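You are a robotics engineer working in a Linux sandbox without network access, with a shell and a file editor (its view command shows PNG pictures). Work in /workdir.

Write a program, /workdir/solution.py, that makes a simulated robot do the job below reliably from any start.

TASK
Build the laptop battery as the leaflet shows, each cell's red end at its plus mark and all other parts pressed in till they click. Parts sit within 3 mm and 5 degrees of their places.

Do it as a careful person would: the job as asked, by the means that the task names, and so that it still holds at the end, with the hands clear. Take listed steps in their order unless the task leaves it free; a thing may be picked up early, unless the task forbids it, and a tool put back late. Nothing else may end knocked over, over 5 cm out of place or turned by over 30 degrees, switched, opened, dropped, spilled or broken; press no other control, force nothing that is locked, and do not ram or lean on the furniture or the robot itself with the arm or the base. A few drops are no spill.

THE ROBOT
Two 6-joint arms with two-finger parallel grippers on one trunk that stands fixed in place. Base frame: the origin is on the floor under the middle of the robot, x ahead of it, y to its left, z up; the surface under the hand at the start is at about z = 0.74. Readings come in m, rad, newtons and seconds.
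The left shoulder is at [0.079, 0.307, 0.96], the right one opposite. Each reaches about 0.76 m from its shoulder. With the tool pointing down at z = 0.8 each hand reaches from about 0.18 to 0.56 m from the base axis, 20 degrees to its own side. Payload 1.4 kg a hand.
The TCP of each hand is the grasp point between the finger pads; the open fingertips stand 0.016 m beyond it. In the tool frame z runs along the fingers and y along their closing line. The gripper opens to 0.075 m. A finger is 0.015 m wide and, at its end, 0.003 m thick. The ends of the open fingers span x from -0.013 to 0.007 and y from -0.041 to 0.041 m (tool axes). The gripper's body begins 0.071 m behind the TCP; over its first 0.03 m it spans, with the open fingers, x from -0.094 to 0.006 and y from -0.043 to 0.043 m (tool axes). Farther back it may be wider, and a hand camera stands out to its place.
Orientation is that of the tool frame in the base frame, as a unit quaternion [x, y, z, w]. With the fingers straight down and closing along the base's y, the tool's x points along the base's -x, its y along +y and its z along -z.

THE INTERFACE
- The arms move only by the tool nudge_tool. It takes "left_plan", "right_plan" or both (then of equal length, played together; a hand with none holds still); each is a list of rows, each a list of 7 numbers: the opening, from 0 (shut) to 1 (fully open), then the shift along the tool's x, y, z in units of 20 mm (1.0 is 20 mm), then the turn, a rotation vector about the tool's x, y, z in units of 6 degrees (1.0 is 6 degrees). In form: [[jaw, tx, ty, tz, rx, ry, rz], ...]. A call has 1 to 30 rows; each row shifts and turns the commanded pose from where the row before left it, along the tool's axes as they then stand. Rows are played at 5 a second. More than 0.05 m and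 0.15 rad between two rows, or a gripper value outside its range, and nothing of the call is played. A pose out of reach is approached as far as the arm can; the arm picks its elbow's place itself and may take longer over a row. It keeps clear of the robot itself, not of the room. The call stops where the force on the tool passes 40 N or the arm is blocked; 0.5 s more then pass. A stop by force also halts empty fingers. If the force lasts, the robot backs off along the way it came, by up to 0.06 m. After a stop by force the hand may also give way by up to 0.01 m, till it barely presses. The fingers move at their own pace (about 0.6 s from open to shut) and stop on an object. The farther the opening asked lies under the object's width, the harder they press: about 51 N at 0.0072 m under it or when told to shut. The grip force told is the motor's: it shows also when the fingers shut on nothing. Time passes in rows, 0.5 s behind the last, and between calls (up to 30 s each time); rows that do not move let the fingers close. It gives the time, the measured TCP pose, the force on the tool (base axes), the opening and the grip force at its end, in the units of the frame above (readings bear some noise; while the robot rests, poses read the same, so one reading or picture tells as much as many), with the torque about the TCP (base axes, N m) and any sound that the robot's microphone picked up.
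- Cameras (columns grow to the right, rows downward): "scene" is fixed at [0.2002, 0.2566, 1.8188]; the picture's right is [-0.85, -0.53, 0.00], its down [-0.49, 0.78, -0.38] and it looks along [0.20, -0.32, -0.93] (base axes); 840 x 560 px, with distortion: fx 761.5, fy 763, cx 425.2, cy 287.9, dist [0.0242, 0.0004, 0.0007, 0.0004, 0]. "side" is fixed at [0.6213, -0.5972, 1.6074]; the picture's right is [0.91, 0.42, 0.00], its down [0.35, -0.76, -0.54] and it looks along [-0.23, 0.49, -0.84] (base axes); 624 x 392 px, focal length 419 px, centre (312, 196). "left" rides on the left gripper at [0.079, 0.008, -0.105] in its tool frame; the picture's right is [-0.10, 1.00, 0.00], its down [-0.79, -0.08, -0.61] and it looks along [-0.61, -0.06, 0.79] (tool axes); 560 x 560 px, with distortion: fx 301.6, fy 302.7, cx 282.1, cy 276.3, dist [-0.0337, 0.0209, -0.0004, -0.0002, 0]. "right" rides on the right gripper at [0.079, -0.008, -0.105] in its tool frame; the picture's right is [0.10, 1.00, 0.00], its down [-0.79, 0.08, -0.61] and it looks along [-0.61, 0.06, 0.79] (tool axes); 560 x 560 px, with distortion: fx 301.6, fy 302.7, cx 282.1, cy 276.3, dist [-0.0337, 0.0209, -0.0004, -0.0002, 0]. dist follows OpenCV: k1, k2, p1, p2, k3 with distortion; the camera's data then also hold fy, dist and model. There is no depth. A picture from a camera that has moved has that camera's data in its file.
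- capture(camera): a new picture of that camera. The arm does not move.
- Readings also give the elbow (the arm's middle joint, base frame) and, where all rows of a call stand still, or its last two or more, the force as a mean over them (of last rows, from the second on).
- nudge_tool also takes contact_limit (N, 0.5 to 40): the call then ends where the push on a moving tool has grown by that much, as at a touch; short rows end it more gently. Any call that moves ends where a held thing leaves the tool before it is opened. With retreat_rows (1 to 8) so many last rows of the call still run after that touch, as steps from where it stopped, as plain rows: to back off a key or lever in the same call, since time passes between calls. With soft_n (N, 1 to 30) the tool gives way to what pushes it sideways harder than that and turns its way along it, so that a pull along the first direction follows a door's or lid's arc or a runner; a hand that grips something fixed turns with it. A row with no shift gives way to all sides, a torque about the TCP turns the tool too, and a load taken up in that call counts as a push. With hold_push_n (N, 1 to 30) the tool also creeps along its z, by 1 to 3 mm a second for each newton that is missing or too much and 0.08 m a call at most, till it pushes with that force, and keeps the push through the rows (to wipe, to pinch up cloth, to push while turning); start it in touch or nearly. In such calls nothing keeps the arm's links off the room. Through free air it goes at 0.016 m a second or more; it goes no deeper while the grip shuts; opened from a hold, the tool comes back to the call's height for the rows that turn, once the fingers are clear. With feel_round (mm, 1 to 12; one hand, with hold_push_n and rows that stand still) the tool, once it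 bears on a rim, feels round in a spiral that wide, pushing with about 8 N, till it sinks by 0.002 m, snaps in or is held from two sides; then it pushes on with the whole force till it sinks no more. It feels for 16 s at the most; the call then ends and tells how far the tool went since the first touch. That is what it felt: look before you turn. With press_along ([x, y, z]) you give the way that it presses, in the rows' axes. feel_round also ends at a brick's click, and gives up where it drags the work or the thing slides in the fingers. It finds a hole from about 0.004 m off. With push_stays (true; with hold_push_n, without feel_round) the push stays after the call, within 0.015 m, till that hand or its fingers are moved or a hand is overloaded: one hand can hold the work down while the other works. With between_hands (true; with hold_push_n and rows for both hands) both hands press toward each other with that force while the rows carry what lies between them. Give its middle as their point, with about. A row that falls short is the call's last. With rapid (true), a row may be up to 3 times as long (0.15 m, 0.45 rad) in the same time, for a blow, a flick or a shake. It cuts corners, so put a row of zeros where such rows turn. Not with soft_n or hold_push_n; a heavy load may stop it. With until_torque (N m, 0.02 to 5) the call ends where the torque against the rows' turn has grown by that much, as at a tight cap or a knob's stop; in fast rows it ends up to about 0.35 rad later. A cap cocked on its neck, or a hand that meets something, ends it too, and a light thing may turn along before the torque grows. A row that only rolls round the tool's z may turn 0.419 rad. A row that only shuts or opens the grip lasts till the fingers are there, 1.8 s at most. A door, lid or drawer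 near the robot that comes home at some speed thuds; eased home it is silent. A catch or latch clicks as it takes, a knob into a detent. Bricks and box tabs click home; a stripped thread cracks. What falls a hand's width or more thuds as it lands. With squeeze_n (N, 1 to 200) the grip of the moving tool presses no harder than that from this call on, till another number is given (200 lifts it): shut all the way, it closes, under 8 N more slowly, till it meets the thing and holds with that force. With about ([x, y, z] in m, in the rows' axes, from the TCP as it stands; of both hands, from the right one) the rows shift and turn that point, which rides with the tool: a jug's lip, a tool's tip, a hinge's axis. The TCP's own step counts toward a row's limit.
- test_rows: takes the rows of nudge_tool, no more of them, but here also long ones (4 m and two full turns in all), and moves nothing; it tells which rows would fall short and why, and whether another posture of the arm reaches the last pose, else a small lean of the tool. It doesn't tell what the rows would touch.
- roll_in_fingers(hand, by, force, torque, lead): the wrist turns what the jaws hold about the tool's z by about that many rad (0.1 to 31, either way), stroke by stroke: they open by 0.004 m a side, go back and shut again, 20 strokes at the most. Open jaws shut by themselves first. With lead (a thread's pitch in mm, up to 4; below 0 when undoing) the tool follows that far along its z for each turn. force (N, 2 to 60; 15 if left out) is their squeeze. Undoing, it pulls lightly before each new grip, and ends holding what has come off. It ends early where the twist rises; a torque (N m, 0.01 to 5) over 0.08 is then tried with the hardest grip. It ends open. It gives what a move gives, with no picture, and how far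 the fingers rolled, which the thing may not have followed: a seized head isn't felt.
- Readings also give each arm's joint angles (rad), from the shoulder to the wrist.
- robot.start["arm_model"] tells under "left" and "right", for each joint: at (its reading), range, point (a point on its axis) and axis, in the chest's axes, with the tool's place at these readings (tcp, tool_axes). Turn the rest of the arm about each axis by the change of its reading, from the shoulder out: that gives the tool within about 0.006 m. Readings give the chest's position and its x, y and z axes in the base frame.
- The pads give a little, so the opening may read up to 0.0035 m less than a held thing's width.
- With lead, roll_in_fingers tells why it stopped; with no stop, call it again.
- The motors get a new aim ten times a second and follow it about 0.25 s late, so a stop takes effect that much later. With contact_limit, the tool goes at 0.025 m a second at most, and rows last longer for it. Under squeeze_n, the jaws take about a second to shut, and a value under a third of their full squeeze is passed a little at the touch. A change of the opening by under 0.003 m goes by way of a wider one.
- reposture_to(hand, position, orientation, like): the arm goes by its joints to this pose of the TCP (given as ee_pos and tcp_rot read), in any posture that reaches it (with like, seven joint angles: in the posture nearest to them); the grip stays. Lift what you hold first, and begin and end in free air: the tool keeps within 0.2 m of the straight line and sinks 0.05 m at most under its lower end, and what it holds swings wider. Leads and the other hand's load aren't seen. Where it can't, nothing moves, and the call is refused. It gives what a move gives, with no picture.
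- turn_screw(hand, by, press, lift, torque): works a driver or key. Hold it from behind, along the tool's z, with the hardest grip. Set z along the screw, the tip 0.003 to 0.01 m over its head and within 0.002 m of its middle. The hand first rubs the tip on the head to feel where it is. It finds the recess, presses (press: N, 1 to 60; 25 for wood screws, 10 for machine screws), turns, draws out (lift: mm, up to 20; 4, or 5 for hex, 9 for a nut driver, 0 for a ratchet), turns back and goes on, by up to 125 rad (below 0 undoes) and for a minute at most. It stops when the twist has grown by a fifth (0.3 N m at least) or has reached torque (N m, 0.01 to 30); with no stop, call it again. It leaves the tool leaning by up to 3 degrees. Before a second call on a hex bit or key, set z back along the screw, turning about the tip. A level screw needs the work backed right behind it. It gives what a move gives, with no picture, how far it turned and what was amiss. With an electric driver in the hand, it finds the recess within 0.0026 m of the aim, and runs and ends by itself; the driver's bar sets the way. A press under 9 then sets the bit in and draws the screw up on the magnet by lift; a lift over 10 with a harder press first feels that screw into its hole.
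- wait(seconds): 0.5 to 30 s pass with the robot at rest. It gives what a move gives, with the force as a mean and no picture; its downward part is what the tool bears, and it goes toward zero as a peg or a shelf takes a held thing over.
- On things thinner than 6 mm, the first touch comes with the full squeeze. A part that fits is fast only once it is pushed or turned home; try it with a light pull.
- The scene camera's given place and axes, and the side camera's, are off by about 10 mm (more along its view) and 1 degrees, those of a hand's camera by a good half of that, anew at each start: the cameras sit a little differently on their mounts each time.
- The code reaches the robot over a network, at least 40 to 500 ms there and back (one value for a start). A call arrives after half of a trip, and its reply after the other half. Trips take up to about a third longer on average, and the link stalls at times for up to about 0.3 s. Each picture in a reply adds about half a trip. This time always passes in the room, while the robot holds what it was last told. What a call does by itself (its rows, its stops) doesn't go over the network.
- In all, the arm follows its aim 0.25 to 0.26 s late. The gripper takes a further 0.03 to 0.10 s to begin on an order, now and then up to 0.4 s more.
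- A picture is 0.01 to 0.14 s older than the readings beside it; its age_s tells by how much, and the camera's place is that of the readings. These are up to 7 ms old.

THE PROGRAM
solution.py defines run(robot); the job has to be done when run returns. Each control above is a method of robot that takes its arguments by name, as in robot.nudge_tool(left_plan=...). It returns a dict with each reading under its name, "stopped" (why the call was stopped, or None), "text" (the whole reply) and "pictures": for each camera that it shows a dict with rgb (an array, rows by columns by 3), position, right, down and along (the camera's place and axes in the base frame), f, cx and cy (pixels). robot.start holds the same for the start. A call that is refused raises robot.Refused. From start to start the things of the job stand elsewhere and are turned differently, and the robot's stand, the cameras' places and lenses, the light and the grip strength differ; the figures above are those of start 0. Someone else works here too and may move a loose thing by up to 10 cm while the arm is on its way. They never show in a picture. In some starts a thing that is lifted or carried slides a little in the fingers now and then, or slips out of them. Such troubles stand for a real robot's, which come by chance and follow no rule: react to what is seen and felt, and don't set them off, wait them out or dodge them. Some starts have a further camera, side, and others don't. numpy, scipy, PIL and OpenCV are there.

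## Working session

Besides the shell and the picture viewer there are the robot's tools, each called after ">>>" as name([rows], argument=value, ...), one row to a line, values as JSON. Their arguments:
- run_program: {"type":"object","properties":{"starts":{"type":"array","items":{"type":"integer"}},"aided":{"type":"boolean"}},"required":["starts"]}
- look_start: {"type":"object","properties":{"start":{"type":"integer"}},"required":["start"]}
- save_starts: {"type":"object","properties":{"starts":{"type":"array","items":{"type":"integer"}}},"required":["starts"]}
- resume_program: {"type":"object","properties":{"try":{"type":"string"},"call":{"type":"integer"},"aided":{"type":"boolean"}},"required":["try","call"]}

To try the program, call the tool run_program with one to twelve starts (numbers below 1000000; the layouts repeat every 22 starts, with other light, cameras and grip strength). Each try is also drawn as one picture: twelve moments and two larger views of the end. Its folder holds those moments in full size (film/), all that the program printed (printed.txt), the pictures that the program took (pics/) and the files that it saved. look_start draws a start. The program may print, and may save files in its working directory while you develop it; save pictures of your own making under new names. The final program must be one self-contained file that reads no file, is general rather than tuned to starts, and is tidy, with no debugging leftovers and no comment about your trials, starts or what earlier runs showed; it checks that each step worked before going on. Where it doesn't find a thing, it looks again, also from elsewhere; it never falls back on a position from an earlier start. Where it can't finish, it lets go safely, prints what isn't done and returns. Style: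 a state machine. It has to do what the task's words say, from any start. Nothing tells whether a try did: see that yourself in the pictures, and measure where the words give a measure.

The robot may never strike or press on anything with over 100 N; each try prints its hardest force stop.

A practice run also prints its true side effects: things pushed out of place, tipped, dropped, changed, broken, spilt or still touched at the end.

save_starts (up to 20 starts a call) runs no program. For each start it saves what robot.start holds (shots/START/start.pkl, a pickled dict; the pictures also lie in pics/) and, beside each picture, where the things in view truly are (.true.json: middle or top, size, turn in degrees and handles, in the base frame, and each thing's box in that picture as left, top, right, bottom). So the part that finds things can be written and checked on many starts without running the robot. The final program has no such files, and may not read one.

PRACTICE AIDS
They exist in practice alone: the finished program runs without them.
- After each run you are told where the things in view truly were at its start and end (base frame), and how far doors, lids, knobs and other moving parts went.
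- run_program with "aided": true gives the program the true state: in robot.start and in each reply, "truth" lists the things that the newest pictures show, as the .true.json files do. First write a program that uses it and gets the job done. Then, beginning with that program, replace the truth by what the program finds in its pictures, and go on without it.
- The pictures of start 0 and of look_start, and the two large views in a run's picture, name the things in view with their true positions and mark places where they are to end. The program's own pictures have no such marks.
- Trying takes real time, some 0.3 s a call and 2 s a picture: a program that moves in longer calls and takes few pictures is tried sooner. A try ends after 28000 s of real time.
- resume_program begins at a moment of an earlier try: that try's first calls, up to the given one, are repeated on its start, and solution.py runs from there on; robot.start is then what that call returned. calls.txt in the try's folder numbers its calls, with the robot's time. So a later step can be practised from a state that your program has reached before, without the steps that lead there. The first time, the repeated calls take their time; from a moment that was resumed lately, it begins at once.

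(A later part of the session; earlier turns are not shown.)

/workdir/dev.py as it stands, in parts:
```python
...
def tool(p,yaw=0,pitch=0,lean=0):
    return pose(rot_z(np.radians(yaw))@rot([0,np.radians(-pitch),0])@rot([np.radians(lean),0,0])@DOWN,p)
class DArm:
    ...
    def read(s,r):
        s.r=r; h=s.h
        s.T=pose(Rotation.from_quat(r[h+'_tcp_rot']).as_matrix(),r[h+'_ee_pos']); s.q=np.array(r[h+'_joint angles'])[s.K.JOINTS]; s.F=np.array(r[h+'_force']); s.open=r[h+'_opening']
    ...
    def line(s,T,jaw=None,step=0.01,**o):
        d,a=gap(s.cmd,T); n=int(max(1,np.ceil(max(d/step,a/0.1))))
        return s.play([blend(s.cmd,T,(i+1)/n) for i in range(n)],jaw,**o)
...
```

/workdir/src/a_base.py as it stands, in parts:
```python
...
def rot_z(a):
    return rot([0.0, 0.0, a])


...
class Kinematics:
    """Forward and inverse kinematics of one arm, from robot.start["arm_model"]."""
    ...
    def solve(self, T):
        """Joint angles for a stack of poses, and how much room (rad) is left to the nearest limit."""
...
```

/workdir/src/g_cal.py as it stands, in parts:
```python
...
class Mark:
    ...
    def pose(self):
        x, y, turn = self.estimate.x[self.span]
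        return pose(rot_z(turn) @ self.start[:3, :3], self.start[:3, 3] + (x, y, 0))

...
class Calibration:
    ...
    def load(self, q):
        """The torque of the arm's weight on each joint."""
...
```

```bash
cd /workdir && cat src/g_cal.py src/h_arm.py
```

```text
# ---------------------------------------------------------------- what the readings do not tell

class Estimate:
    """One Kalman filter for all that the hand cameras measure: both arms' faults and where things lie."""

    def __init__(self):
        self.x, self.P = np.zeros(0), np.zeros((0, 0))

    def add(self, deviations):
        old = len(self.x)
        self.x = np.r_[self.x, np.zeros(len(deviations))]
        self.P = np.pad(self.P, (0, len(deviations))) + np.diag(np.r_[np.zeros(old), deviations] ** 2)
        return slice(old, len(self.x))

    def fade(self, span, keep, deviations):
        """Keep that share of some values, and let them vary by the deviations anew."""
        self.x[span] *= keep
        self.P[span] *= keep
        self.P[:, span] *= keep
        self.P[span, span] += np.diag(np.asarray(deviations) ** 2)

    def observe(self, arm, view, mark, shapes, others, noise, least):
        """Fit shapes (posed in the mark's frame) to a hand's picture; take the result in if enough edges match."""
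        calibration, tool, body = arm.calibration, arm.pose, mark.pose
        calibration.arrive(arm.q)
        H = np.zeros((6, len(self.x)))
        H[:, calibration.span] = -calibration.slope(arm.q, arm.side)
        H[:, mark.span] = carry(inv(tool) @ pose(None, body[:3, 3]))[:, [0, 1, 5]]
        S = H @ self.P @ H.T + calibration.NOISE + noise
        view.T = tool @ arm.mount
        to_body = carry(inv(body) @ tool)
        pixels = view.focal[0] * math.sqrt(np.trace((to_body @ S @ to_body.T)[:2, :2])) / gap(view.T, body)[0]
        reaches = [r for r in (24, 12, 6) if r < 6 * pixels + 3] + [3, 2]
        M, share, information = fit_motion(view, [(s, body @ T) for s, T in shapes], others, tool, S, reaches)
        if share >= least:
            start, seen = self.x.copy(), inv(tool) @ M @ body
            for _ in range(2):
                miss = untwist(seen @ inv(mark.pose) @ arm.pose) + H @ (self.x - start)
                self.x = start + self.P @ H.T @ np.linalg.solve(S, miss)
            self.P = self.P - self.P @ H.T @ information @ np.linalg.solve(np.eye(6) + S @ information, H @ self.P)
            self.P = (self.P + self.P.T) / 2
            view.T = arm.pose @ arm.mount
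        return share


class Mark:
    """A thing that lies flat, in the filter: its shift and turn on its support."""

    def __init__(self, estimate):
        self.estimate, self.span, self.start = estimate, estimate.add(np.zeros(3)), np.eye(4)

    @property
    def pose(self):
        x, y, turn = self.estimate.x[self.span]
        return pose(rot_z(turn) @ self.start[:3, :3], self.start[:3, 3] + (x, y, 0))

    def put(self, T, shift, turn):
        self.start = T.copy()
        self.estimate.fade(self.span, 0.0, (shift, shift, turn))

    def loosen(self, shift, turn):
        self.estimate.fade(self.span, 1.0, (shift, shift, turn))


class Calibration:
    """Where the tool truly is at given joint readings.

    The rows of its values: the arm's stand, the tool's seat, and for each joint an offset, the sag under weight,
    the backlash, a scale error, and a remainder that holds only near the present posture."""

    PRIOR = np.array([[15, 15, 8, 6, 6, 25], [1.5, 1.5, 1.5, 8, 8, 8], [15, 25, 25, 35, 35, 35],
                      [0.1, 2, 3, 15, 20, 1], [2, 2, 2, 2, 2, 2], [8, 8, 8, 8, 8, 8], [1, 1, 1.2, 2, 2, 2]]) * 1e-3
    MASSES = ((1, 1.2), (2, 1.0), (3, 0.45), (5, 0.9))
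    NOISE = doubt(0.25, 0.25, 0.25, 0.1, 0.1, 0.1)

    def __init__(self, kinematics, estimate):
        self.kin = k = kinematics
        self.estimate, self.span = estimate, estimate.add(self.PRIOR.ravel())
        self.x[4] = -0.001
        self.centres = [(k.points[1] + k.points[2]) / 2, (k.points[2] + k.points[3]) / 2, k.points[4],
                        apply(k.tool, (-0.04, 0, -0.11))]
        self.usual_load = self.load(k.at)
        self.last = k.at

    @property
    def x(self):
        return self.estimate.x[self.span].reshape(7, 6)

    def load(self, q):
        """The torque of the arm's weight on each joint."""
        frames = np.array(self.kin.frames(q))
        axes = np.einsum("jab,jb->ja", frames[:, :3, :3], self.kin.axes)
        points = np.einsum("jab,jb->ja", frames[:, :3, :3], self.kin.points) + frames[:, :3, 3]
        torque = np.zeros(6)
        for (link, mass), centre in zip(self.MASSES, self.centres):
            lever = apply(frames[link], centre) - points
            torque[:link + 1] += 9.81 * mass * (lever[:, 0] * axes[:, 1] - lever[:, 1] * axes[:, 0])[:link + 1]
        return torque

    def nearness(self, q):
        return math.exp(-np.linalg.norm(q - self.last) / 0.6)

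    def factors(self, q, side):
        return np.array([np.ones(6), self.load(q) - self.usual_load, side, q - self.kin.at, np.full(6, self.nearness(q))])

    def true_pose(self, q, side):
        x = self.x
        return twist(x[0]) @ self.kin.forward(q + (x[2:] * self.factors(q, side)).sum(0)) @ twist(x[1])

    def as_read(self, T):
        """True poses, less the faults of the arm's stand and the tool's seat."""
        return inv(twist(self.x[0])) @ T @ inv(twist(self.x[1]))

    def readings(self, T, side):
        """The joint readings at which the tool truly is at T."""
        true = self.kin.inverse(self.as_read(T))[0]
        q = true - self.x[2]
        for _ in range(2):
            q = true - (self.x[2:] * self.factors(q, side)).sum(0)
        return q

    def slope(self, q, side):
        """How the tool's pose (in its own axes) changes with each fault."""
        factors = self.factors(q, side)
        true = q + (self.x[2:] * factors).sum(0)
        T = self.kin.forward(true)
        J = np.kron(np.eye(2), T[:3, :3].T) @ self.kin.jacobian(true)
        return np.hstack([carry(inv(T)), np.eye(6)] + [J * f for f in factors])

    def arrive(self, q):
        """Let the local remainder fade with the way travelled."""
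        keep = self.nearness(q)
        self.estimate.fade(slice(self.span.stop - 6, self.span.stop), keep, math.sqrt(1 - keep ** 2) * self.PRIOR[6])
        self.last = q


class Friction:
    """How far the joints rest from their aims: a Kalman filter.

    For each joint an offset and a friction, both with a part that goes with the load; and a shift of the
    whole aim that wanders with the way commanded."""

    GUESS = np.array([[0, -1, -1.5, -0.5, 0, 0], [0, -0.1, 0, 0, 0, 0], [3.8, 6, 5.8, 6.3, 4.8, 5], [0, 1.05, 0.5, 0, 0, 0]]) * 1e-3
    PRIOR = np.array([[1, 2, 2, 1.5, 1, 1], [0, 0.3, 0.3, 1, 1, 0], [1, 2, 2, 1.5, 1, 1], [0, 0.3, 0.3, 1, 1, 0]]) * 1e-3
    SCATTER = np.array([1.0, 2.8, 2.0, 1.4, 2.0, 2.2]) * 1e-3
    WANDER, RANGE = 1.3 * MM, 25 * MM

    def __init__(self, calibration):
        self.kin, self.load = calibration.kin, calibration.load
        self.x = np.r_[self.GUESS.ravel(), np.zeros(3)]
        self.P = np.diag(np.r_[self.PRIOR.ravel(), [self.WANDER] * 3] ** 2)

    def slope(self, q, way):
        load = self.load(q)
        return np.hstack([np.diag(f) for f in (np.ones(6), load, way, way * abs(load))]
                         + [-np.linalg.inv(self.kin.jacobian(q))[:, :3]])

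    def lead(self, q, way):
        return self.slope(q, way) @ self.x

    def travel(self, distance):
        keep = np.r_[np.ones(24), [math.exp(-distance / self.RANGE)] * 3]
        self.x *= keep
        self.P = self.P * np.outer(keep, keep) + np.diag(1 - keep ** 2) * self.WANDER ** 2

    def learn(self, q, aim, way):
        """Take in where the joints came to rest; way is 0 for those that were not drawn along."""
        k = way != 0
        H = self.slope(q, way)[k]
        S = H @ self.P @ H.T + np.diag(self.SCATTER[k] ** 2)
        miss = (aim - q)[k] - H @ self.x
        if k.any() and miss @ np.linalg.solve(S, miss) < 30:
            gain = self.P @ H.T @ np.linalg.inv(S)
            self.x += gain @ miss
            self.P -= gain @ S @ gain.T


# ---------------------------------------------------------------- the arms

class Jolt(Exception):
    """The robot stopped a move by itself."""


class Arm:
    """One arm. Its poses are true poses of the tool; calibration and friction turn them into rows."""

    STIFFNESS = np.array([80.0, 80.0, 80.0, 12.0, 12.0, 12.0])

    def __init__(self, robot, hand, estimate):
        start = robot.start
        self.robot, self.hand = robot, hand
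        self.kin = Kinematics(start["arm_model"][hand], pose(np.array(start["chest axes"]).T, start["chest position"]))
        self.calibration = Calibration(self.kin, estimate)
        self.friction = Friction(self.calibration)
        self.told_mount = inv(self.kin.tool) @ View(start["pictures"][hand]).told
        self.mount = self.told_mount
        self.q, self.side, self.way = self.kin.at.copy(), np.zeros(6), np.zeros(6)
        self.command = self.kin.tool.copy()
        self.jaw, self.opening = 1.0, start[hand + "_opening"]
        self.force, self.sounds = np.zeros(3), []

    @property
    def pose(self):
        return self.calibration.true_pose(self.q, self.side)

    def _take(self, q):
        self.side = np.clip(self.side + (q - self.q) / 0.003, -1, 1)
        self.q = q

    def _read(self, reply):
        """Take in a reply; place, orientation and joint angles together give finer angles than each alone."""
        q = np.array(reply[self.hand + "_joint angles"])[Kinematics.JOINTS]
        T = self.kin.forward(q)
        turn = Rotation.from_quat(reply[self.hand + "_tcp_rot"]).as_matrix() @ T[:3, :3].T
        weights = 1 / np.array([0.04 * MM] * 3 + [0.0007] * 3)
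        J = self.kin.jacobian(q) * weights[:, None]
        miss = np.r_[reply[self.hand + "_ee_pos"] - T[:3, 3], rotvec(turn)] * weights
        self._take(q + np.linalg.solve(J.T @ J + np.eye(6) / 0.0004 ** 2, J.T @ miss))
        self.opening, self.force = reply[self.hand + "_opening"], np.array(reply[self.hand + "_force"])
        self.sounds += [reply["heard"]] if reply.get("heard") else []

    def look(self):
        view = View(self.robot.capture(camera=self.hand)["pictures"][self.hand])
        self._take(self.kin.inverse(view.told @ inv(self.told_mount))[0])
        view.T, view.hidden = self.pose @ self.mount, gripper_mask(view, self.mount, self.opening)
        return view

    def _rows_to(self, aim):
        start, goal, rows = self.command, self.kin.forward(aim), []
        distance, angle = gap(start, goal)
        count = max(1, math.ceil(max(distance / 0.045, angle / 0.14)))
        for k in range(count):
            T = blend(start, goal, (k + 1) / count)
            T[:3, 3] = np.round(T[:3, 3], 4)
            step = untwist(inv(self.command) @ T)
            rows.append([self.jaw] + (step[:3] / 0.02).tolist() + (step[3:] / (6 * DEGREE)).tolist())
            self.command = T
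        self.friction.travel(distance)
        return rows

    def _send(self, rows):
        for first in range(0, len(rows), 30):
            reply = self.robot.nudge_tool(**{self.hand + "_plan": rows[first:first + 30]})
            self._read(reply)
            if reply["stopped"]:
                self.let_be()
                raise Jolt(reply["stopped"])

    def let_be(self):
        """Set the command to where the tool is."""
        T = self.kin.forward(self.q)
        T[:3, 3] = np.round(T[:3, 3], 4)
        self._read(self.robot.reposture_to(hand=self.hand, position=T[:3, 3].tolist(),
                                           orientation=Rotation.from_matrix(T[:3, :3]).as_quat().tolist()))
        self.command, self.way = T, np.zeros(6)

    def play(self, goals, pushes=None):
        """Pass through these joint readings, leading each joint by its friction; pushes are forces to exert there."""
        start, at, rows = self.q, self.q, []
        drawn, turned = np.zeros(6), self.q
        for k, q in enumerate(goals):
            moves = abs(q - at) > 0.0007
            turned = np.where(moves & (np.sign(q - at) != drawn), at, turned)
            drawn, at = np.where(moves, np.sign(q - at), drawn), np.where(moves, q, at)
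            self.way = np.where(drawn != 0, drawn, 0.6 * self.way)
            aim = q + self.friction.lead(q, self.way)
            if pushes is not None:
                aim += self.kin.jacobian(q)[:3].T @ pushes[k] / self.STIFFNESS
            rows += self._rows_to(np.clip(aim, self.kin.low + 0.01, self.kin.high - 0.01))
        self._send(rows + [[self.jaw] + [0.0] * 6] * (1 + (abs(goals[-1] - start).max() > 0.15)))
        if pushes is None:
            self.friction.learn(self.q, self.kin.inverse(self.command)[0], drawn * ((self.q - turned) * drawn > 0.002))

    def joints(self, poses):
        """The joint readings along a way of true poses."""
        q, side, out = self.q, self.side, []
        for T in poses:
            side = np.clip(side + (self.calibration.readings(T, side) - q) / 0.003, -1, 1)
            q = self.calibration.readings(T, side)
            out.append(q)
        return out

    def line(self, T, step=0.008, push=None):
        """A straight move that eases out; with push, it ends exerting that force and may meet things."""
        start = self.pose
        distance, angle = gap(start, T)
        count = math.ceil(max(distance / step, angle / 0.08)) + 1
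        shares = [min(1.0, (k + 1) / max(count - 0.6, 1)) for k in range(count)]
        pushes = None if push is None else [np.zeros(3)] * (count - 1) + [np.asarray(push, float)]
        self.play(self.joints([blend(start, T, s) for s in shares]), pushes)

    def swing(self, T, step=0.035):
        """A move by the joints that eases in and out."""
        goal = self.joints([T])[0]
        distance, angle = gap(self.pose, T)
        count = math.ceil(max(distance / step, angle / 0.12, abs(goal - self.q).max() / 0.12)) + 2
        speeds = np.minimum(np.minimum(np.arange(1, count + 1) / 2, np.arange(count, 0, -1) ** 2 / 6), 1)
        self.play([self.q + s * (goal - self.q) for s in np.cumsum(speeds) / speeds.sum()])

    def settle(self, T, allowed, point=(0.0, 0.0, TIP), tries=4):
        """Bring a point of the tool to its place at T, within the allowed shifts and turns (base axes).

        The wrist alone is finer than the whole arm, so it is used where it will do."""
        for attempt in range(tries + 1):
            now = self.pose
            miss = np.r_[apply(T, point) - apply(now, point), rotvec(T[:3, :3] @ now[:3, :3].T)] / allowed
            if abs(miss).max() < 1 or attempt == tries:
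                return abs(miss).max() < 1
            J = carry(pose(None, now[:3, 3] - apply(now, point))) @ self.kin.jacobian(self.q) / allowed[:, None]
            step = np.r_[np.zeros(3), np.linalg.lstsq(J[:, 3:], miss, rcond=None)[0]]
            if abs(miss - J @ step).max() > 0.9:
                step = np.linalg.solve(J, miss)
            self.play([self.q + step])

    def set_opening(self, opening):
        self.jaw = float(np.clip(opening / FULL_OPENING, 0, 1))
        self._send([[self.jaw] + [0.0] * 6] * 2)
```

```bash
cd /workdir && cat dev.py exp2.py solution.py sh.py t1.py t2.py
```

```text
for _f in ("a_base","b_cam","c_track","d_grip","e_parts","f_see","g_cal","h_arm"): exec(open("/workdir/src/%s.py"%_f).read())
import pickle
np.set_printoptions(precision=4,suppress=True,linewidth=160)
DOWN=np.diag([-1.,1,-1])
def tool(p,yaw=0,pitch=0,lean=0):
    return pose(rot_z(np.radians(yaw))@rot([0,np.radians(-pitch),0])@rot([np.radians(lean),0,0])@DOWN,p)
class DArm:
    def __init__(s,robot,h,log):
        st=robot.start; s.robot=robot; s.h=h; s.log=log
        s.K=Kinematics(st['arm_model'][h],pose(np.array(st['chest axes']).T,st['chest position']))
        s.read(st); s.cmd=s.T.copy(); s.jaw=1.
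    def read(s,r):
        s.r=r; h=s.h
        s.T=pose(Rotation.from_quat(r[h+'_tcp_rot']).as_matrix(),r[h+'_ee_pos']); s.q=np.array(r[h+'_joint angles'])[s.K.JOINTS]; s.F=np.array(r[h+'_force']); s.open=r[h+'_opening']
    def play(s,poses,jaw=None,**o):
        if jaw is not None: s.jaw=jaw
        for i in range(0,len(poses),30):
            rows=[]
            for T in poses[i:i+30]:
                D=inv(s.cmd)@T; rows.append([float(x) for x in (s.jaw,*(D[:3,3]/0.02),*(rotvec(D[:3,:3])/np.radians(6)))]); s.cmd=T
            r=s.robot.nudge_tool(**{s.h+'_plan':rows},**o); s.read(r)
            s.log.append(dict(kind='move',h=s.h,cmd=s.cmd.copy(),r=r))
            if r['stopped']: print('STOP',r['stopped']); break
        return r
    def goto(s,T,jaw=None,step=0.03,**o):
        q1,room=s.K.inverse(T)
        if room<0.02: print('unreachable',T[:3,3],q1,room); return None
        q0=s.K.inverse(s.cmd)[0]; d,a=gap(s.cmd,T); n=int(max(1,np.ceil(max(d/step,a/0.11,np.abs(q1-q0).max()/0.1))))
        return s.play([s.K.forward(q0+(q1-q0)*(i+1)/n) for i in range(n)],jaw,**o)
    def line(s,T,jaw=None,step=0.01,**o):
        d,a=gap(s.cmd,T); n=int(max(1,np.ceil(max(d/step,a/0.1))))
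        return s.play([blend(s.cmd,T,(i+1)/n) for i in range(n)],jaw,**o)
    def cap(s,tag=''):
        r=s.robot.capture(camera=s.h); s.log.append(dict(kind='pic',h=s.h,tag=tag,pic=r['pictures'][s.h],cmd=s.cmd.copy(),r=s.r,truth=r.get('truth'))); return r['pictures'][s.h]
NOM={'left':pose(rot([-0.4973,-0.548,1.6005]),[0.079,0.008,-0.1053]),'right':pose(rot([-0.5338,-0.4834,1.4137]),[0.079,-0.008,-0.1053])}
def overlay(v,bodies,scale=3,col=(255,255,0),gamma=0.6):
    im=cv2.resize((255*(v.rgb/255.)**gamma).astype(np.uint8),None,fx=scale,fy=scale,interpolation=cv2.INTER_CUBIC)
    for sh,T in bodies:
        X=apply(T,sh.edges(apply(inv(T),v.T[:3,3]))[0]); C=apply(inv(v.T),X); uv=v.pixels(C); k=np.nonzero(v.clear(uv)&(C[:,2]>0.02))[0]
        if len(k)==0: continue
        k=k[cast(v,bodies,C[k]/C[k,2:])[0]>C[k,2]-0.4*MM]
        for u in uv[k]: im[int((u[1]+.5)*scale),int((u[0]+.5)*scale)]=col
    return im
def sheet(ims,cols,name='v/a.png'):
    ims=list(ims)
    while len(ims)%cols: ims.append(ims[0]*0)
    cv2.imwrite('/workdir/'+name,np.vstack([np.hstack(ims[i:i+cols]) for i in range(0,len(ims),cols)])[...,::-1])
def shapefit(par,build,views,Ts,reaches,spread=None,fixed=(),others=None):
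    from scipy.spatial import cKDTree
    keys=[k for k in par if k not in fixed]; x=np.array([par[k] for k in keys],float)
    for it,rng in enumerate(reaches):
        mk=lambda x:build({**par,**dict(zip(keys,x))})
        sh=Shape(mk(x)); b0=np.array([s[1:] for s in mk(x)],float).reshape(-1,3,2); dX=[]
        for j in range(len(x)):
            b=(np.sort(np.array([s[1:] for s in mk(x+np.eye(len(x))[j]*0.01)],float).reshape(-1,3,2),2)-np.sort(b0,2))/0.01*MM
            dX.append(b[sh.solid,:,0]+sh.share*(b[...,1]-b[...,0])[sh.solid])
        dX=np.array(dX); tree=cKDTree(sh.points); Js=[];Ss=[];Ms=[];shs=[]
        for n,v in enumerate(views):
            ot=others[n] if others else []
            if spread is not None and it>0:
                M,s_,_=fit_motion(v,[(sh,Ts[n])],ot,Ts[n],spread,[2,2]); Ts[n]=M@Ts[n]; shs.append(s_)
            f=edge_matches(v,[(sh,Ts[n])],ot,rng,it>1,most=3000)
            if f is None: continue
            X,nr,shift,merit=f; k=tree.query(apply(inv(Ts[n]),X))[1]; uv=v.project(X)
            G=np.stack([((v.project(X+e*1e-5)-uv)*nr).sum(1)/1e-5 for e in Ts[n][:3,:3].T],1)
            Js.append(np.einsum('pkc,kc->kp',dX[:,k],G)); Ss.append(shift); Ms.append(merit)
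        J=np.vstack(Js); S=np.vstack(Ss); Mt=np.vstack(Ms); d=np.zeros(len(x))
        for width in np.geomspace(rng/1.5,0.6,10):
            w=Mt*np.exp(-0.5*((S-(J@d)[:,None])/width)**2); w/=w.sum(1,keepdims=True)+0.15
            H=(J*w.sum(1)[:,None]).T@J+np.eye(len(x))*2; d=np.linalg.solve(H,J.T@(w*S).sum(1))
        x+=d; it==len(reaches)-1 and print(len(J),round(w.sum(1).mean(),3),np.round(shs,2))
    out={**par,**{k:round(float(a),2) for k,a in zip(keys,x)}}; print(out); return out
class Rec:
    "records all replies for offline replay"
    def __init__(s,robot): s._r=robot; s.start=robot.start; s.Refused=robot.Refused; s.f=open('rec.pkl','wb'); s.n=0; s.last=robot.start; s._put('start',{},robot.start)
    def _put(s,name,kw,r):
        r=dict(r)
        if r.get('pictures'): r['pictures']={k:{**p,'rgb':cv2.imencode('.png',np.ascontiguousarray(p['rgb']),[cv2.IMWRITE_PNG_COMPRESSION,1])[1]} for k,p in r['pictures'].items()}
        pickle.dump((name,kw,r),s.f); s.f.flush()
    def __getattr__(s,name):
        def call(**kw):
            r=getattr(s._r,name)(**kw); s.n+=1; s._put(name,kw,r); s.last=r; return r
        return call
def records(run):
    import glob
    f=open(glob.glob('/workdir/runs/%s*/rec.pkl'%run)[0],'rb')
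    while True:
        try: name,kw,r=pickle.load(f)
        except (EOFError,pickle.UnpicklingError): return
        if r.get('pictures'): r['pictures']={k:{**p,'rgb':cv2.imdecode(p['rgb'],1)} for k,p in r['pictures'].items()}
        yield name,kw,r
def mmdeg(T): return (untwist(T)*[1000,1000,1000,57.3,57.3,57.3]).round(2)
exec(open('/workdir/dev.py').read())
class W: pass
w=W(); w.n=0; w.fitted=[]; I4=np.eye(4)
FINE=np.r_[0.5*MM,0.5*MM,1.2*MM,0.7*DEGREE,0.7*DEGREE,0.3*DEGREE]
def shot(v,bodies,name):
    w.n+=1; cv2.imwrite('o%03d_%s.png'%(w.n,name),overlay(v,bodies,3)[150:1350,240:1440,::-1])
def built(): return [(TRAY,w.tray.pose)]+[(s,w.tray.pose@T) for s,T in w.fitted]
def see_tray(A,v,others=()):
    T=A.pose; a=w.E.observe(A,v,w.tray,[(TRAY,I4)]+w.fitted,[(JIG,w.jig.pose)]+list(others),0,0.45)
    b=w.E.observe(A,v,w.jig,[(JIG,I4)],built()+list(others),0,0.45)
    return 'tray %.2f jig %.2f'%(a,b),mmdeg(inv(T)@A.pose),mmdeg(inv(w.jig.pose)@w.tray.pose)[[0,1,5]]
def setup(robot,hands,at=(0.452,-0.099)):
    w.E=Estimate(); w.tray,w.jig,w.part=Mark(w.E),Mark(w.E),Mark(w.E); T=pose(None,[*at,TABLE_Z+TRAY_FLOOR]); w.jig.put(T,0,0); w.tray.put(T,0.3*MM,0.1*DEGREE); arms=[]
    for h in hands:
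        A=Arm(robot,h,w.E); A.mount,ok=fit_mount([View(robot.start['pictures'][h])],A.told_mount,A.opening); arms.append(A); A.home=A.pose
        s=1 if h=='left' else -1
        for p,yaw,pitch in (([.40,-.1+s*.06,.90],0,0),([.44,-.1+s*.08,.83],-s*90,0),([.45,-.1,.80],-s*40,10),([.45,-.1+s*.05,.80],0,20),([.45,-.1+s*.12,.81],s*60,0),([.45,-.1+s*.04,.80],-s*90,20)):
            T=tool(p,yaw,pitch)
            if A.kin.solve(T)[1]<0.1: continue
            A.swing(T); print(*see_tray(A,A.look()))
        if h!=hands[-1]: A.swing(shifted(A.pose,[0,0,.1])); A.swing(A.home)
    return arms
def grasp_for(kind,pitch=0,lift=9.5,flip=False):
    R=tool([0,0,0],180*flip,pitch)[:3,:3]; corners=np.array([[7,0,16],[-3.9,0,16]])*MM@R.T; mid=np.array([1,0,13])*MM@R.T
    return pose(R,[-mid[0],0,-kind.size[2]/2+lift*MM-corners[:,2].min()])
def locate(A,kind):
    v=A.look(); see_tray(A,v); P=w.part.pose; ray=unit((inv(A.pose)@P)[:3,3]-A.mount[:3,3]); C=carry(inv(A.pose)@P)
    N=C@doubt(.1,.1,.1,1.5,1.5,.5)@C.T; N[:3,:3]+=np.outer(ray,ray)*(3*MM)**2; T=A.pose
    share=w.E.observe(A,v,w.part,[(kind.shape,I4)],[],N,0.4); P=w.part.pose
    print('  locate',round(share,2),(P[:3,3]*1000).round(1),np.degrees(yaw_of(P)).round(1),'tool',(A.pose-T)[:3,3].round(4)*1e3); shot(v,[(kind.shape,P)],'locate'); return P
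def in_hand(A,v,kind,G):
    P=A.pose@inv(G); v.T=A.pose@A.mount
    M,share,info=fit_motion(v,[(kind.shape,P)],[],P,doubt(1.5,.3,.05,.1,.05,.3),[6,3,2]); G2=inv(M@P)@A.pose
    print('  in hand',round(share,2),mmdeg(inv(P)@M@P)); return G2
def pick(A,kind,xy,yaw,G,z=0,wide=12):
    P=pose(rot_z(np.radians(yaw)),[*xy,TABLE_Z+z+kind.size[2]/2]); A.jaw=min(1,(kind.size[1]+wide*MM)/FULL_OPENING); w.part.put(P,5*MM,5*DEGREE)
    if A.pose[2,3]<0.82: A.line(shifted(A.pose,[0,0,0.04]),0.02)
    A.swing(shifted(P@G,[0,0,0.06])); P=locate(A,kind)
    A.line(shifted(P@G,[0,0,0.014])); P=locate(A,kind)
    A.line(P@G,0.005); A.settle(P@G,FINE*[2,2,.8,1.5,1.5,3]); P=locate(A,kind); A.set_opening(0); print('  grip',A.opening,mmdeg(inv(P@G)@A.pose))
    Z=inv(A.pose)@P; Z=pose(rot([0,math.atan2(*(Z[:3,:3]@G[:3,:3])[[0,2],2]),0])@G[:3,:3].T,Z[:3,3]*[1,0,1]); G=inv(Z)
    A.line(shifted(A.pose,[0,0,0.04])); v=A.look(); G=in_hand(A,v,kind,G); shot(v,[(kind.shape,A.pose@inv(G))],'held'); return G
def tru(A,goal):
    t=[t for t in A.robot.last.get('truth',[]) if np.linalg.norm(t['centre'][:2]-goal[:2,3])<0.012]
    return [(x['centre'],x['yaw'],x['tilt']) for x in t]
def report(A,G,goal,tag):
    print('  ',tag,mmdeg(inv(goal)@A.pose@inv(G)).round(1),A.force,A.sounds or '',*tru(A,goal)); A.sounds=[]
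def hold(A,T,f,n=2): A.play(A.joints([T])*n,[np.array([0,0,-f])]*n)
def height(A,G,goal): return (A.pose@inv(G))[2,3]-goal[2,3]
def rub(A,G,goal,axis,reach=3*MM,weight=2.5):
    landed=height(A,G,goal); off=lambda:((A.pose@inv(G))[:3,3]-goal[:3,3])@axis
    first=-np.sign(off()); f=0.6
    for s in (first,-first):
        for _ in range(8):
            aim=shifted(goal,axis*(off()+s*MM)+UP*(landed-0.001))@G
            A.play(A.joints([blend(A.pose,aim,k) for k in (0.5,1)]),[axis*s*f*k-UP*weight for k in (0.7,1)]); report(A,G,goal,'rub %.1f'%(s*f))
            if height(A,G,goal)<landed-1.8*MM: return True
            if s*off()>reach: break
            f+=0.4
        f=max(0.6,f-0.8)
    return False
def spot(kind,x,y,yaw,z=0): return pose(rot_z(np.radians(yaw)),[x*MM,y*MM,z*MM+kind.size[2]/2])
def over(A,k,G,L,rim):
    A.swing(shifted(w.tray.pose@L@G,[0,0,rim+0.022]))
    for h in (0.006,None):
        v=A.look(); print('  ',*see_tray(A,v,[(k.shape,A.pose@inv(G))])); goal=w.tray.pose@L
        if h: A.line(shifted(goal@G,[0,0,rim+h]),0.006)
    shot(v,built()+[(JIG,w.jig.pose),(k.shape,A.pose@inv(G))],'over'); return goal
def land(A,G,goal,rim,off=(0,0,0),deep=4*MM):
    g=shifted(goal,off); A.line(shifted(g@G,[0,0,rim+2.5*MM]),0.004)
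    A.settle(shifted(g@G,[0,0,rim+2.0*MM]),FINE,inv(G)[:3,3],3); report(A,G,goal,'settled')
    A.line(shifted(g@G,[0,0,rim-deep]),0.003,push=(0,0,0)); report(A,G,goal,'landed'); w.tray.loosen(1.5*MM,0.6*DEGREE); return height(A,G,goal)<rim-1.8*MM
def tap(A,k,goal,R,at=(0,0),forces=(4,8,12)):
    top=goal@pose(None,[at[0],at[1],k.size[2]/2]); T=pose(R,top[:3,3]-R@[1.5*MM,0,TIP]); G=inv(goal)@T
    A.line(shifted(T,[0,0,0.008])); A.set_opening(0); A.line(T,0.003,push=(0,0,-1))
    for f in forces+(4,0): hold(A,T,f); report(A,G,goal,'tap %d'%f)
    A.line(shifted(T,[0,0,0.02])); report(A,G,goal,'up')
def fit(A,k,G,L,rim,axis,stop=0,do_tap=True,wide=4):
    goal=over(A,k,G,L,rim)
    if not land(A,G,goal,rim): rub(A,G,goal,np.array(axis,float))
    here=(A.pose@inv(G))[:3,3]-goal[:3,3]; goal=shifted(goal,here*[1,1,0]*0.5)
    A.line(shifted(goal@G,[0,0,stop]),0.003,push=(0,0,-1.5)); report(A,G,goal,'down')
    A.set_opening(k.size[1]+wide*MM); report(A,G,goal,'open'); A.line(shifted(A.pose,[0,0,0.018])); report(A,G,goal,'off')
    v=A.look(); w.fitted.append((k.shape,L)); print('  ',*see_tray(A,v)); shot(v,built(),'left')
    if do_tap: tap(A,k,w.tray.pose@L,A.pose[:3,:3])
exec(open('/workdir/exp2.py').read())
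def run(robot):
    robot=Rec(robot); A,=setup(robot,['right']); rim=8.15*MM
    for xy,yaw,y in (((.372,-.2),-48,-106.5),((.317,-.175),16,-35.5),((.392,-.037),72,35.5)):
        print('PLATE'); k=PLATE; G=pick(A,k,xy,yaw,grasp_for(k)); fit(A,k,G,spot(k,0,y,0),rim,(1,0,0))
    print('CELL'); k=CELL; G=pick(A,k,(.314,-.044),-85,grasp_for(k,lift=6,flip=True)); fit(A,k,G,spot(k,-11,-71,-90),18*MM,(0,1,0),2*MM,False)
    print('LID'); k=LID; G=pick(A,k,(.594,-.05),-87,grasp_for(k,lift=6,flip=True,pitch=0)); 
import sys,glob,cv2,numpy as np
run=sys.argv[1]; fs=sorted(glob.glob('/workdir/runs/%s*/o*.png'%run)); pick=eval(sys.argv[2]); cols=int(sys.argv[3]) if len(sys.argv)>3 else 3
ims=[]
for i in pick:
    f=[f for f in fs if int(f.split('/')[-1][1:4])==i][0]; im=cv2.imread(f); s=1900//cols; im=cv2.resize(im,(s,s*im.shape[0]//im.shape[1]),interpolation=cv2.INTER_AREA) if s<im.shape[1] else im
    cv2.putText(im,f.split('/')[-1][:-4],(5,20),0,0.7,(0,255,255),2); ims.append(im)
while len(ims)%cols: ims.append(ims[0]*0)
cv2.imwrite('/workdir/v/a.png',np.vstack([np.hstack(ims[i:i+cols]) for i in range(0,len(ims),cols)]))
exec(open('dev.py').read())
import sys
rs=eval(sys.argv[2])
for i,(n,kw,r) in enumerate(records(sys.argv[1])):
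    if any(a<=i<=b for a,b in rs):
        p=np.array(r.get('right_ee_pos',[9,9,9]))
        t=[(x['name'][:12],x['centre'],x['yaw'],x['tilt']) for x in r.get('truth',[]) if np.linalg.norm(x['centre'][:2]-p[:2])<0.015]
        print(i,n[:5],len(kw.get('right_plan',[])),r.get('clock'),r.get('heard',''),r.get('right_ee_pos'),r.get('right_force'),r.get('right_opening'),t)
exec(open('dev.py').read())
import sys
def calls(run,h='right'):
    out=[]
    for i,(n,kw,r) in enumerate(records(run)):
        if n=='start':
            K=Kinematics(r['arm_model'][h],pose(np.array(r['chest axes']).T,r['chest position'])); cmd=K.tool.copy(); q=K.at.copy(); tm=inv(K.tool)@View(r['pictures'][h]).told; continue
        if n=='capture' and kw['camera']==h and out:
            q=K.inverse(View(r['pictures'][h]).told@inv(tm))[0]; out[-1]['qpic']=q
        if n=='nudge_tool' and h+'_plan' in kw:
            aims=[K.inverse(cmd)[0]]
            for row in kw[h+'_plan']:
                cmd=cmd@twist(np.r_[np.array(row[1:4])*0.02,np.radians(6)*np.array(row[4:])]); cmd[:3,3]=np.round(cmd[:3,3],4); aims.append(K.inverse(cmd)[0])
            q1=K.inverse(pose(Rotation.from_quat(r[h+'_tcp_rot']).as_matrix(),r[h+'_ee_pos']))[0]
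            out.append(dict(i=i,q0=q,q1=q1,qj=np.array(r[h+'_joint angles'])[K.JOINTS],aims=np.array(aims),F=np.array(r[h+'_force']),z=r[h+'_ee_pos'][2])); q=q1
    return K,out
if __name__=='__main__':
    K,C=calls('010')
    np.set_printoptions(precision=1)
    for c in C[12:75]:
        print(c['i'],len(c['aims'])-1,'dq',(c['q1']-c['q0'])*1e3,'lag',(c['aims'][-1]-c['q1'])*1e3,'last',(c['aims'][-1]-c['aims'][-2])[:3]*1e3,'pic',((c['qpic']-c['q1'])*1e3)[:4] if 'qpic' in c else '')
```

View /workdir/start0/pics/000_scene.png

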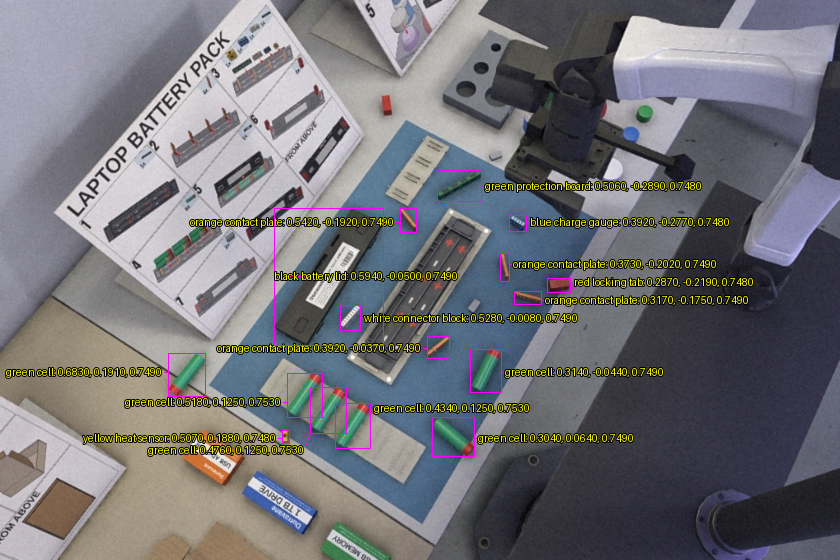

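```bash
cd /workdir && ls shots/0 shots/0/pics && python3 -c "
import json
t=json.load(open('shots/0/pics/000_scene.true.json'))
print(type(t)); 
for x in (t if isinstance(t,list) else t.get('things',t)): print(x)
"; ls runs; ls runs/014_start0 | head -30
```

```text
shots/0:
pics
start.pkl

shots/0/pics:
000_left.json
000_left.png
000_left.true.json
000_right.json
000_right.png
000_right.true.json
000_scene.json
000_scene.png
000_scene.true.json
000_side.json
000_side.png
000_side.true.json
<class 'dict'>
{'name': 'green cell', 'centre': [0.304, 0.064, 0.749], 'size': [0.065, 0.018, 0.018], 'yaw': 171.0, 'tilt': 0, 'foot_top_z': [0.74, 0.758], 'box': [432, 417, 474, 456]}
{'name': 'green cell', 'centre': [0.314, -0.044, 0.749], 'size': [0.065, 0.018, 0.018], 'yaw': -85.0, 'tilt': 0, 'foot_top_z': [0.74, 0.758], 'box': [470, 349, 501, 392]}
{'name': 'green cell', 'centre': [0.434, 0.125, 0.753], 'size': [0.065, 0.018, 0.018], 'yaw': -90.0, 'tilt': 0, 'foot_top_z': [0.744, 0.762], 'box': [335, 403, 370, 448]}
{'name': 'green cell', 'centre': [0.476, 0.125, 0.753], 'size': [0.065, 0.018, 0.018], 'yaw': -90.0, 'tilt': 0, 'foot_top_z': [0.744, 0.762], 'box': [310, 387, 346, 433]}
{'name': 'green cell', 'centre': [0.518, 0.125, 0.753], 'size': [0.065, 0.018, 0.018], 'yaw': -90.0, 'tilt': 1, 'foot_top_z': [0.744, 0.762], 'box': [287, 373, 322, 417]}
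{'name': 'green cell', 'centre': [0.683, 0.191, 0.749], 'size': [0.065, 0.018, 0.018], 'yaw': 89.0, 'tilt': 4, 'foot_top_z': [0.739, 0.759], 'box': [168, 353, 205, 396]}
{'name': 'orange contact plate', 'centre': [0.373, -0.202, 0.749], 'size': [0.005, 0.04, 0.018], 'yaw': 42.0, 'tilt': 0, 'foot_top_z': [0.74, 0.758], 'box': [500, 253, 509, 281]}
{'name': 'orange contact plate', 'centre': [0.392, -0.037, 0.749], 'size': [0.005, 0.04, 0.018], 'yaw': 162.0, 'tilt': 0, 'foot_top_z': [0.74, 0.758], 'box': [427, 336, 449, 358]}
{'name': 'orange contact plate', 'centre': [0.542, -0.192, 0.749], 'size': [0.005, 0.04, 0.018], 'yaw': 68.0, 'tilt': 0, 'foot_top_z': [0.74, 0.758], 'box': [400, 208, 416, 232]}
{'name': 'orange contact plate', 'centre': [0.317, -0.175, 0.749], 'size': [0.005, 0.04, 0.018], 'yaw': 106.0, 'tilt': 0, 'foot_top_z': [0.74, 0.758], 'box': [514, 291, 541, 304]}
{'name': 'green protection board', 'centre': [0.506, -0.289, 0.748], 'size': [0.08, 0.007, 0.016], 'yaw': 63.0, 'tilt': 0, 'foot_top_z': [0.74, 0.756], 'box': [437, 170, 481, 201]}
{'name': 'white connector block', 'centre': [0.528, -0.008, 0.749], 'size': [0.038, 0.007, 0.018], 'yaw': -97.0, 'tilt': 0, 'foot_top_z': [0.74, 0.758], 'box': [340, 305, 360, 330]}
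{'name': 'blue charge gauge', 'centre': [0.392, -0.277, 0.748], 'size': [0.026, 0.007, 0.017], 'yaw': -4.0, 'tilt': 0, 'foot_top_z': [0.74, 0.757], 'box': [509, 215, 526, 231]}
{'name': 'yellow heat sensor', 'centre': [0.507, 0.188, 0.748], 'size': [0.016, 0.007, 0.017], 'yaw': -55.0, 'tilt': 0, 'foot_top_z': [0.74, 0.757], 'box': [282, 430, 289, 443]}
{'name': 'black battery lid', 'centre': [0.594, -0.05, 0.749], 'size': [0.23, 0.06, 0.018], 'yaw': -87.0, 'tilt': 0, 'foot_top_z': [0.74, 0.758], 'box': [274, 208, 383, 345]}
{'name': 'red locking tab', 'centre': [0.287, -0.219, 0.748], 'size': [0.014, 0.03, 0.016], 'yaw': 129.0, 'tilt': 0, 'foot_top_z': [0.74, 0.756], 'box': [547, 278, 570, 292]}
002_start1
004_start0
005_start0
006_start0
007_start0
008_start0
009_start0
010_start0
011_start0
012_start0
013_start0
014_start0
calls.txt
film
film.png
o001_locate.png
o002_locate.png
o003_held.png
o004_high.png
pics
printed.txt
rec.pkl
solution.py
```

```bash
cd /workdir && export OMP_NUM_THREADS=1 && cat > t4.py <<'EOF'
exec(open('dev.py').read())
import json,glob
def things(s):
    out={}
    for f in glob.glob('shots/%d/pics/*.true.json'%s):
        t=json.load(open(f)); t=t if isinstance(t,list) else [v for v in t.values() if isinstance(v,list)][0]
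        for x in t: out[(x['name'],tuple(x['centre']))]=x
    return list(out.values())
def kins(s):
    st=pickle.load(open('shots/%d/start.pkl'%s,'rb'))
    return {h:Kinematics(st['arm_model'][h],pose(np.array(st['chest axes']).T,st['chest position'])) for h in ('left','right')}
if __name__=='__main__':
  for s in range(22):
    K=kins(s); line=[]
    for t in things(s):
        sz=t['size']; yaw=t['yaw']+(90 if sz[1]>sz[0] else 0); L=max(sz[:2]); best=None
        for h in K:
            for ax in (0,90) if L<0.07 else (0,):
                for flip in (0,180):
                    for pitch in range(-60,61,5):
                        for off in ([0] if L<0.1 else [0,-.03,.03,-.06,.06]):
                            R=tool([0,0,0],yaw+ax+flip,pitch)[:3,:3]; p=np.array(t['centre'])*[1,1,0]+[0,0,0.746]+off*rot_z(np.radians(yaw))[:,0]-R@[0.002,0,0.016]
                            if min(K[h].solve(pose(R,p))[1],K[h].solve(pose(R,p+[0,0,0.03]))[1])>0.08:
                                c=abs(pitch)+ax*0.1+abs(off)*100
                                if best is None or c<best[0]: best=(c,h[0],ax,pitch,off)
        if best is None or best[0]>0 or 'lid' in t['name']: line.append('%s(%.2f,%.2f,%d)%s'%(t['name'].split()[-1],*t['centre'][:2],yaw,best and best[1:]))
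    print(s,len(things(s)),' '.join(line))
EOF
python3 t4.py
```

```text
0 16 cell(0.68,0.19,89)('l', 90, 35, 0) plate(0.54,-0.19,158)('r', 0, 5, 0) block(0.53,-0.01,-97)('l', 0, -10, 0) lid(0.59,-0.05,-87)('l', 0, -35, -0.06)
1 16 lid(0.52,-0.02,-84)('r', 0, 0, 0)
2 16 cell(0.54,0.18,174)('l', 0, 5, 0) cell(0.61,0.24,138)('l', 0, 20, 0) plate(0.54,-0.18,14)('r', 0, 5, 0) lid(0.57,0.02,-89)('l', 0, -10, -0.06)
3 16 cell(0.58,0.24,26)('l', 0, 10, 0) plate(0.61,0.14,228)('l', 0, -20, 0) lid(0.53,0.07,-86)('l', 0, 0, -0.03)
4 16 cell(0.67,0.16,47)('l', 90, 35, 0) lid(0.60,-0.01,-88)('l', 0, -40, -0.06)
5 16 cell(0.59,0.14,-123)('l', 0, -25, 0) cell(0.69,0.22,2)('l', 0, 40, 0) plate(0.56,-0.30,-11)('r', 0, 5, 0) plate(0.69,-0.19,269)('r', 90, 40, 0) gauge(0.71,-0.29,-21)('r', 0, 45, 0) lid(0.63,-0.01,-90)None tab(0.57,-0.10,242)('r', 0, 20, 0)
6 16 plate(0.62,-0.15,242)('r', 0, 30, 0) lid(0.57,0.11,-71)('l', 0, 5, -0.06)
7 16 plate(0.77,-0.34,105)('r', 90, 55, 0) lid(0.63,-0.07,-90)None
8 16 cell(0.63,0.28,-11)('l', 0, 25, 0) plate(0.56,0.20,132)('l', 0, 10, 0) plate(0.59,-0.07,105)('r', 90, 25, 0) gauge(0.60,-0.31,-2)('r', 0, 15, 0) sensor(0.59,0.13,116)('l', 0, 25, 0) lid(0.53,0.04,-90)('l', 0, 0, -0.03)
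9 16 cell(0.58,0.21,-30)('l', 90, 0, 0) plate(0.61,-0.21,-66)('r', 90, 20, 0) lid(0.54,-0.01,-91)('l', 0, 0, -0.06) tab(0.65,-0.34,108)('r', 90, 25, 0)
10 16 plate(0.59,-0.18,8)('r', 0, 15, 0) plate(0.54,-0.15,244)('r', 0, 5, 0) lid(0.47,0.07,-91)('l', 0, 0, 0)
11 16 cell(0.63,0.21,59)('l', 90, 25, 0) plate(0.57,-0.12,108)('r', 90, 15, 0) plate(0.72,-0.18,223)('r', 0, 55, 0) lid(0.65,-0.01,-100)('r', 0, 60, 0.06)
12 16 cell(0.60,0.34,-36)('l', 0, 15, 0) board(0.47,0.01,96)('l', 0, 5, 0) lid(0.55,0.09,-81)('l', 0, 0, -0.06)
13 16 cell(0.63,0.35,-21)('l', 0, 25, 0) plate(0.75,-0.21,108)('r', 90, 50, 0) plate(0.57,-0.01,227)('r', 0, 25, 0) lid(0.65,0.10,-82)None
14 16 plate(0.55,-0.22,228)('r', 0, 5, 0) plate(0.58,-0.00,-56)('l', 0, 30, 0) lid(0.50,0.06,-100)('l', 0, 0, 0)
15 16 lid(0.51,0.05,-69)('l', 0, 0, -0.03)
16 16 cell(0.55,0.17,-40)('l', 90, 0, 0) cell(0.65,0.16,-79)('l', 90, 30, 0) cell(0.68,0.14,-106)('l', 90, 35, 0) plate(0.68,0.08,203)('l', 0, 55, 0) plate(0.57,-0.19,133)('r', 0, -10, 0) lid(0.63,-0.07,-90)None
17 16 cell(0.55,0.17,21)('l', 0, 5, 0) lid(0.53,0.04,-90)('l', 0, 0, -0.03)
18 16 cell(0.62,0.30,-60)('l', 0, -10, 0) plate(0.57,0.20,131)('l', 0, 10, 0) lid(0.56,0.05,-77)('l', 0, 10, -0.06)
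19 16 lid(0.58,0.14,-90)('l', 0, 0, -0.03)
20 16 plate(0.60,-0.01,258)('l', 90, 35, 0) plate(0.59,-0.09,-43)('r', 0, -20, 0) lid(0.53,0.10,-96)('l', 0, 0, 0)
21 16 cell(0.60,0.34,-37)('l', 0, 15, 0) plate(0.58,0.14,130)('l', 0, 15, 0) plate(0.60,0.05,254)('l', 90, 30, 0) gauge(0.58,-0.22,137)('r', 0, 10, 0) lid(0.51,0.11,-93)('l', 0, 0, 0)
```

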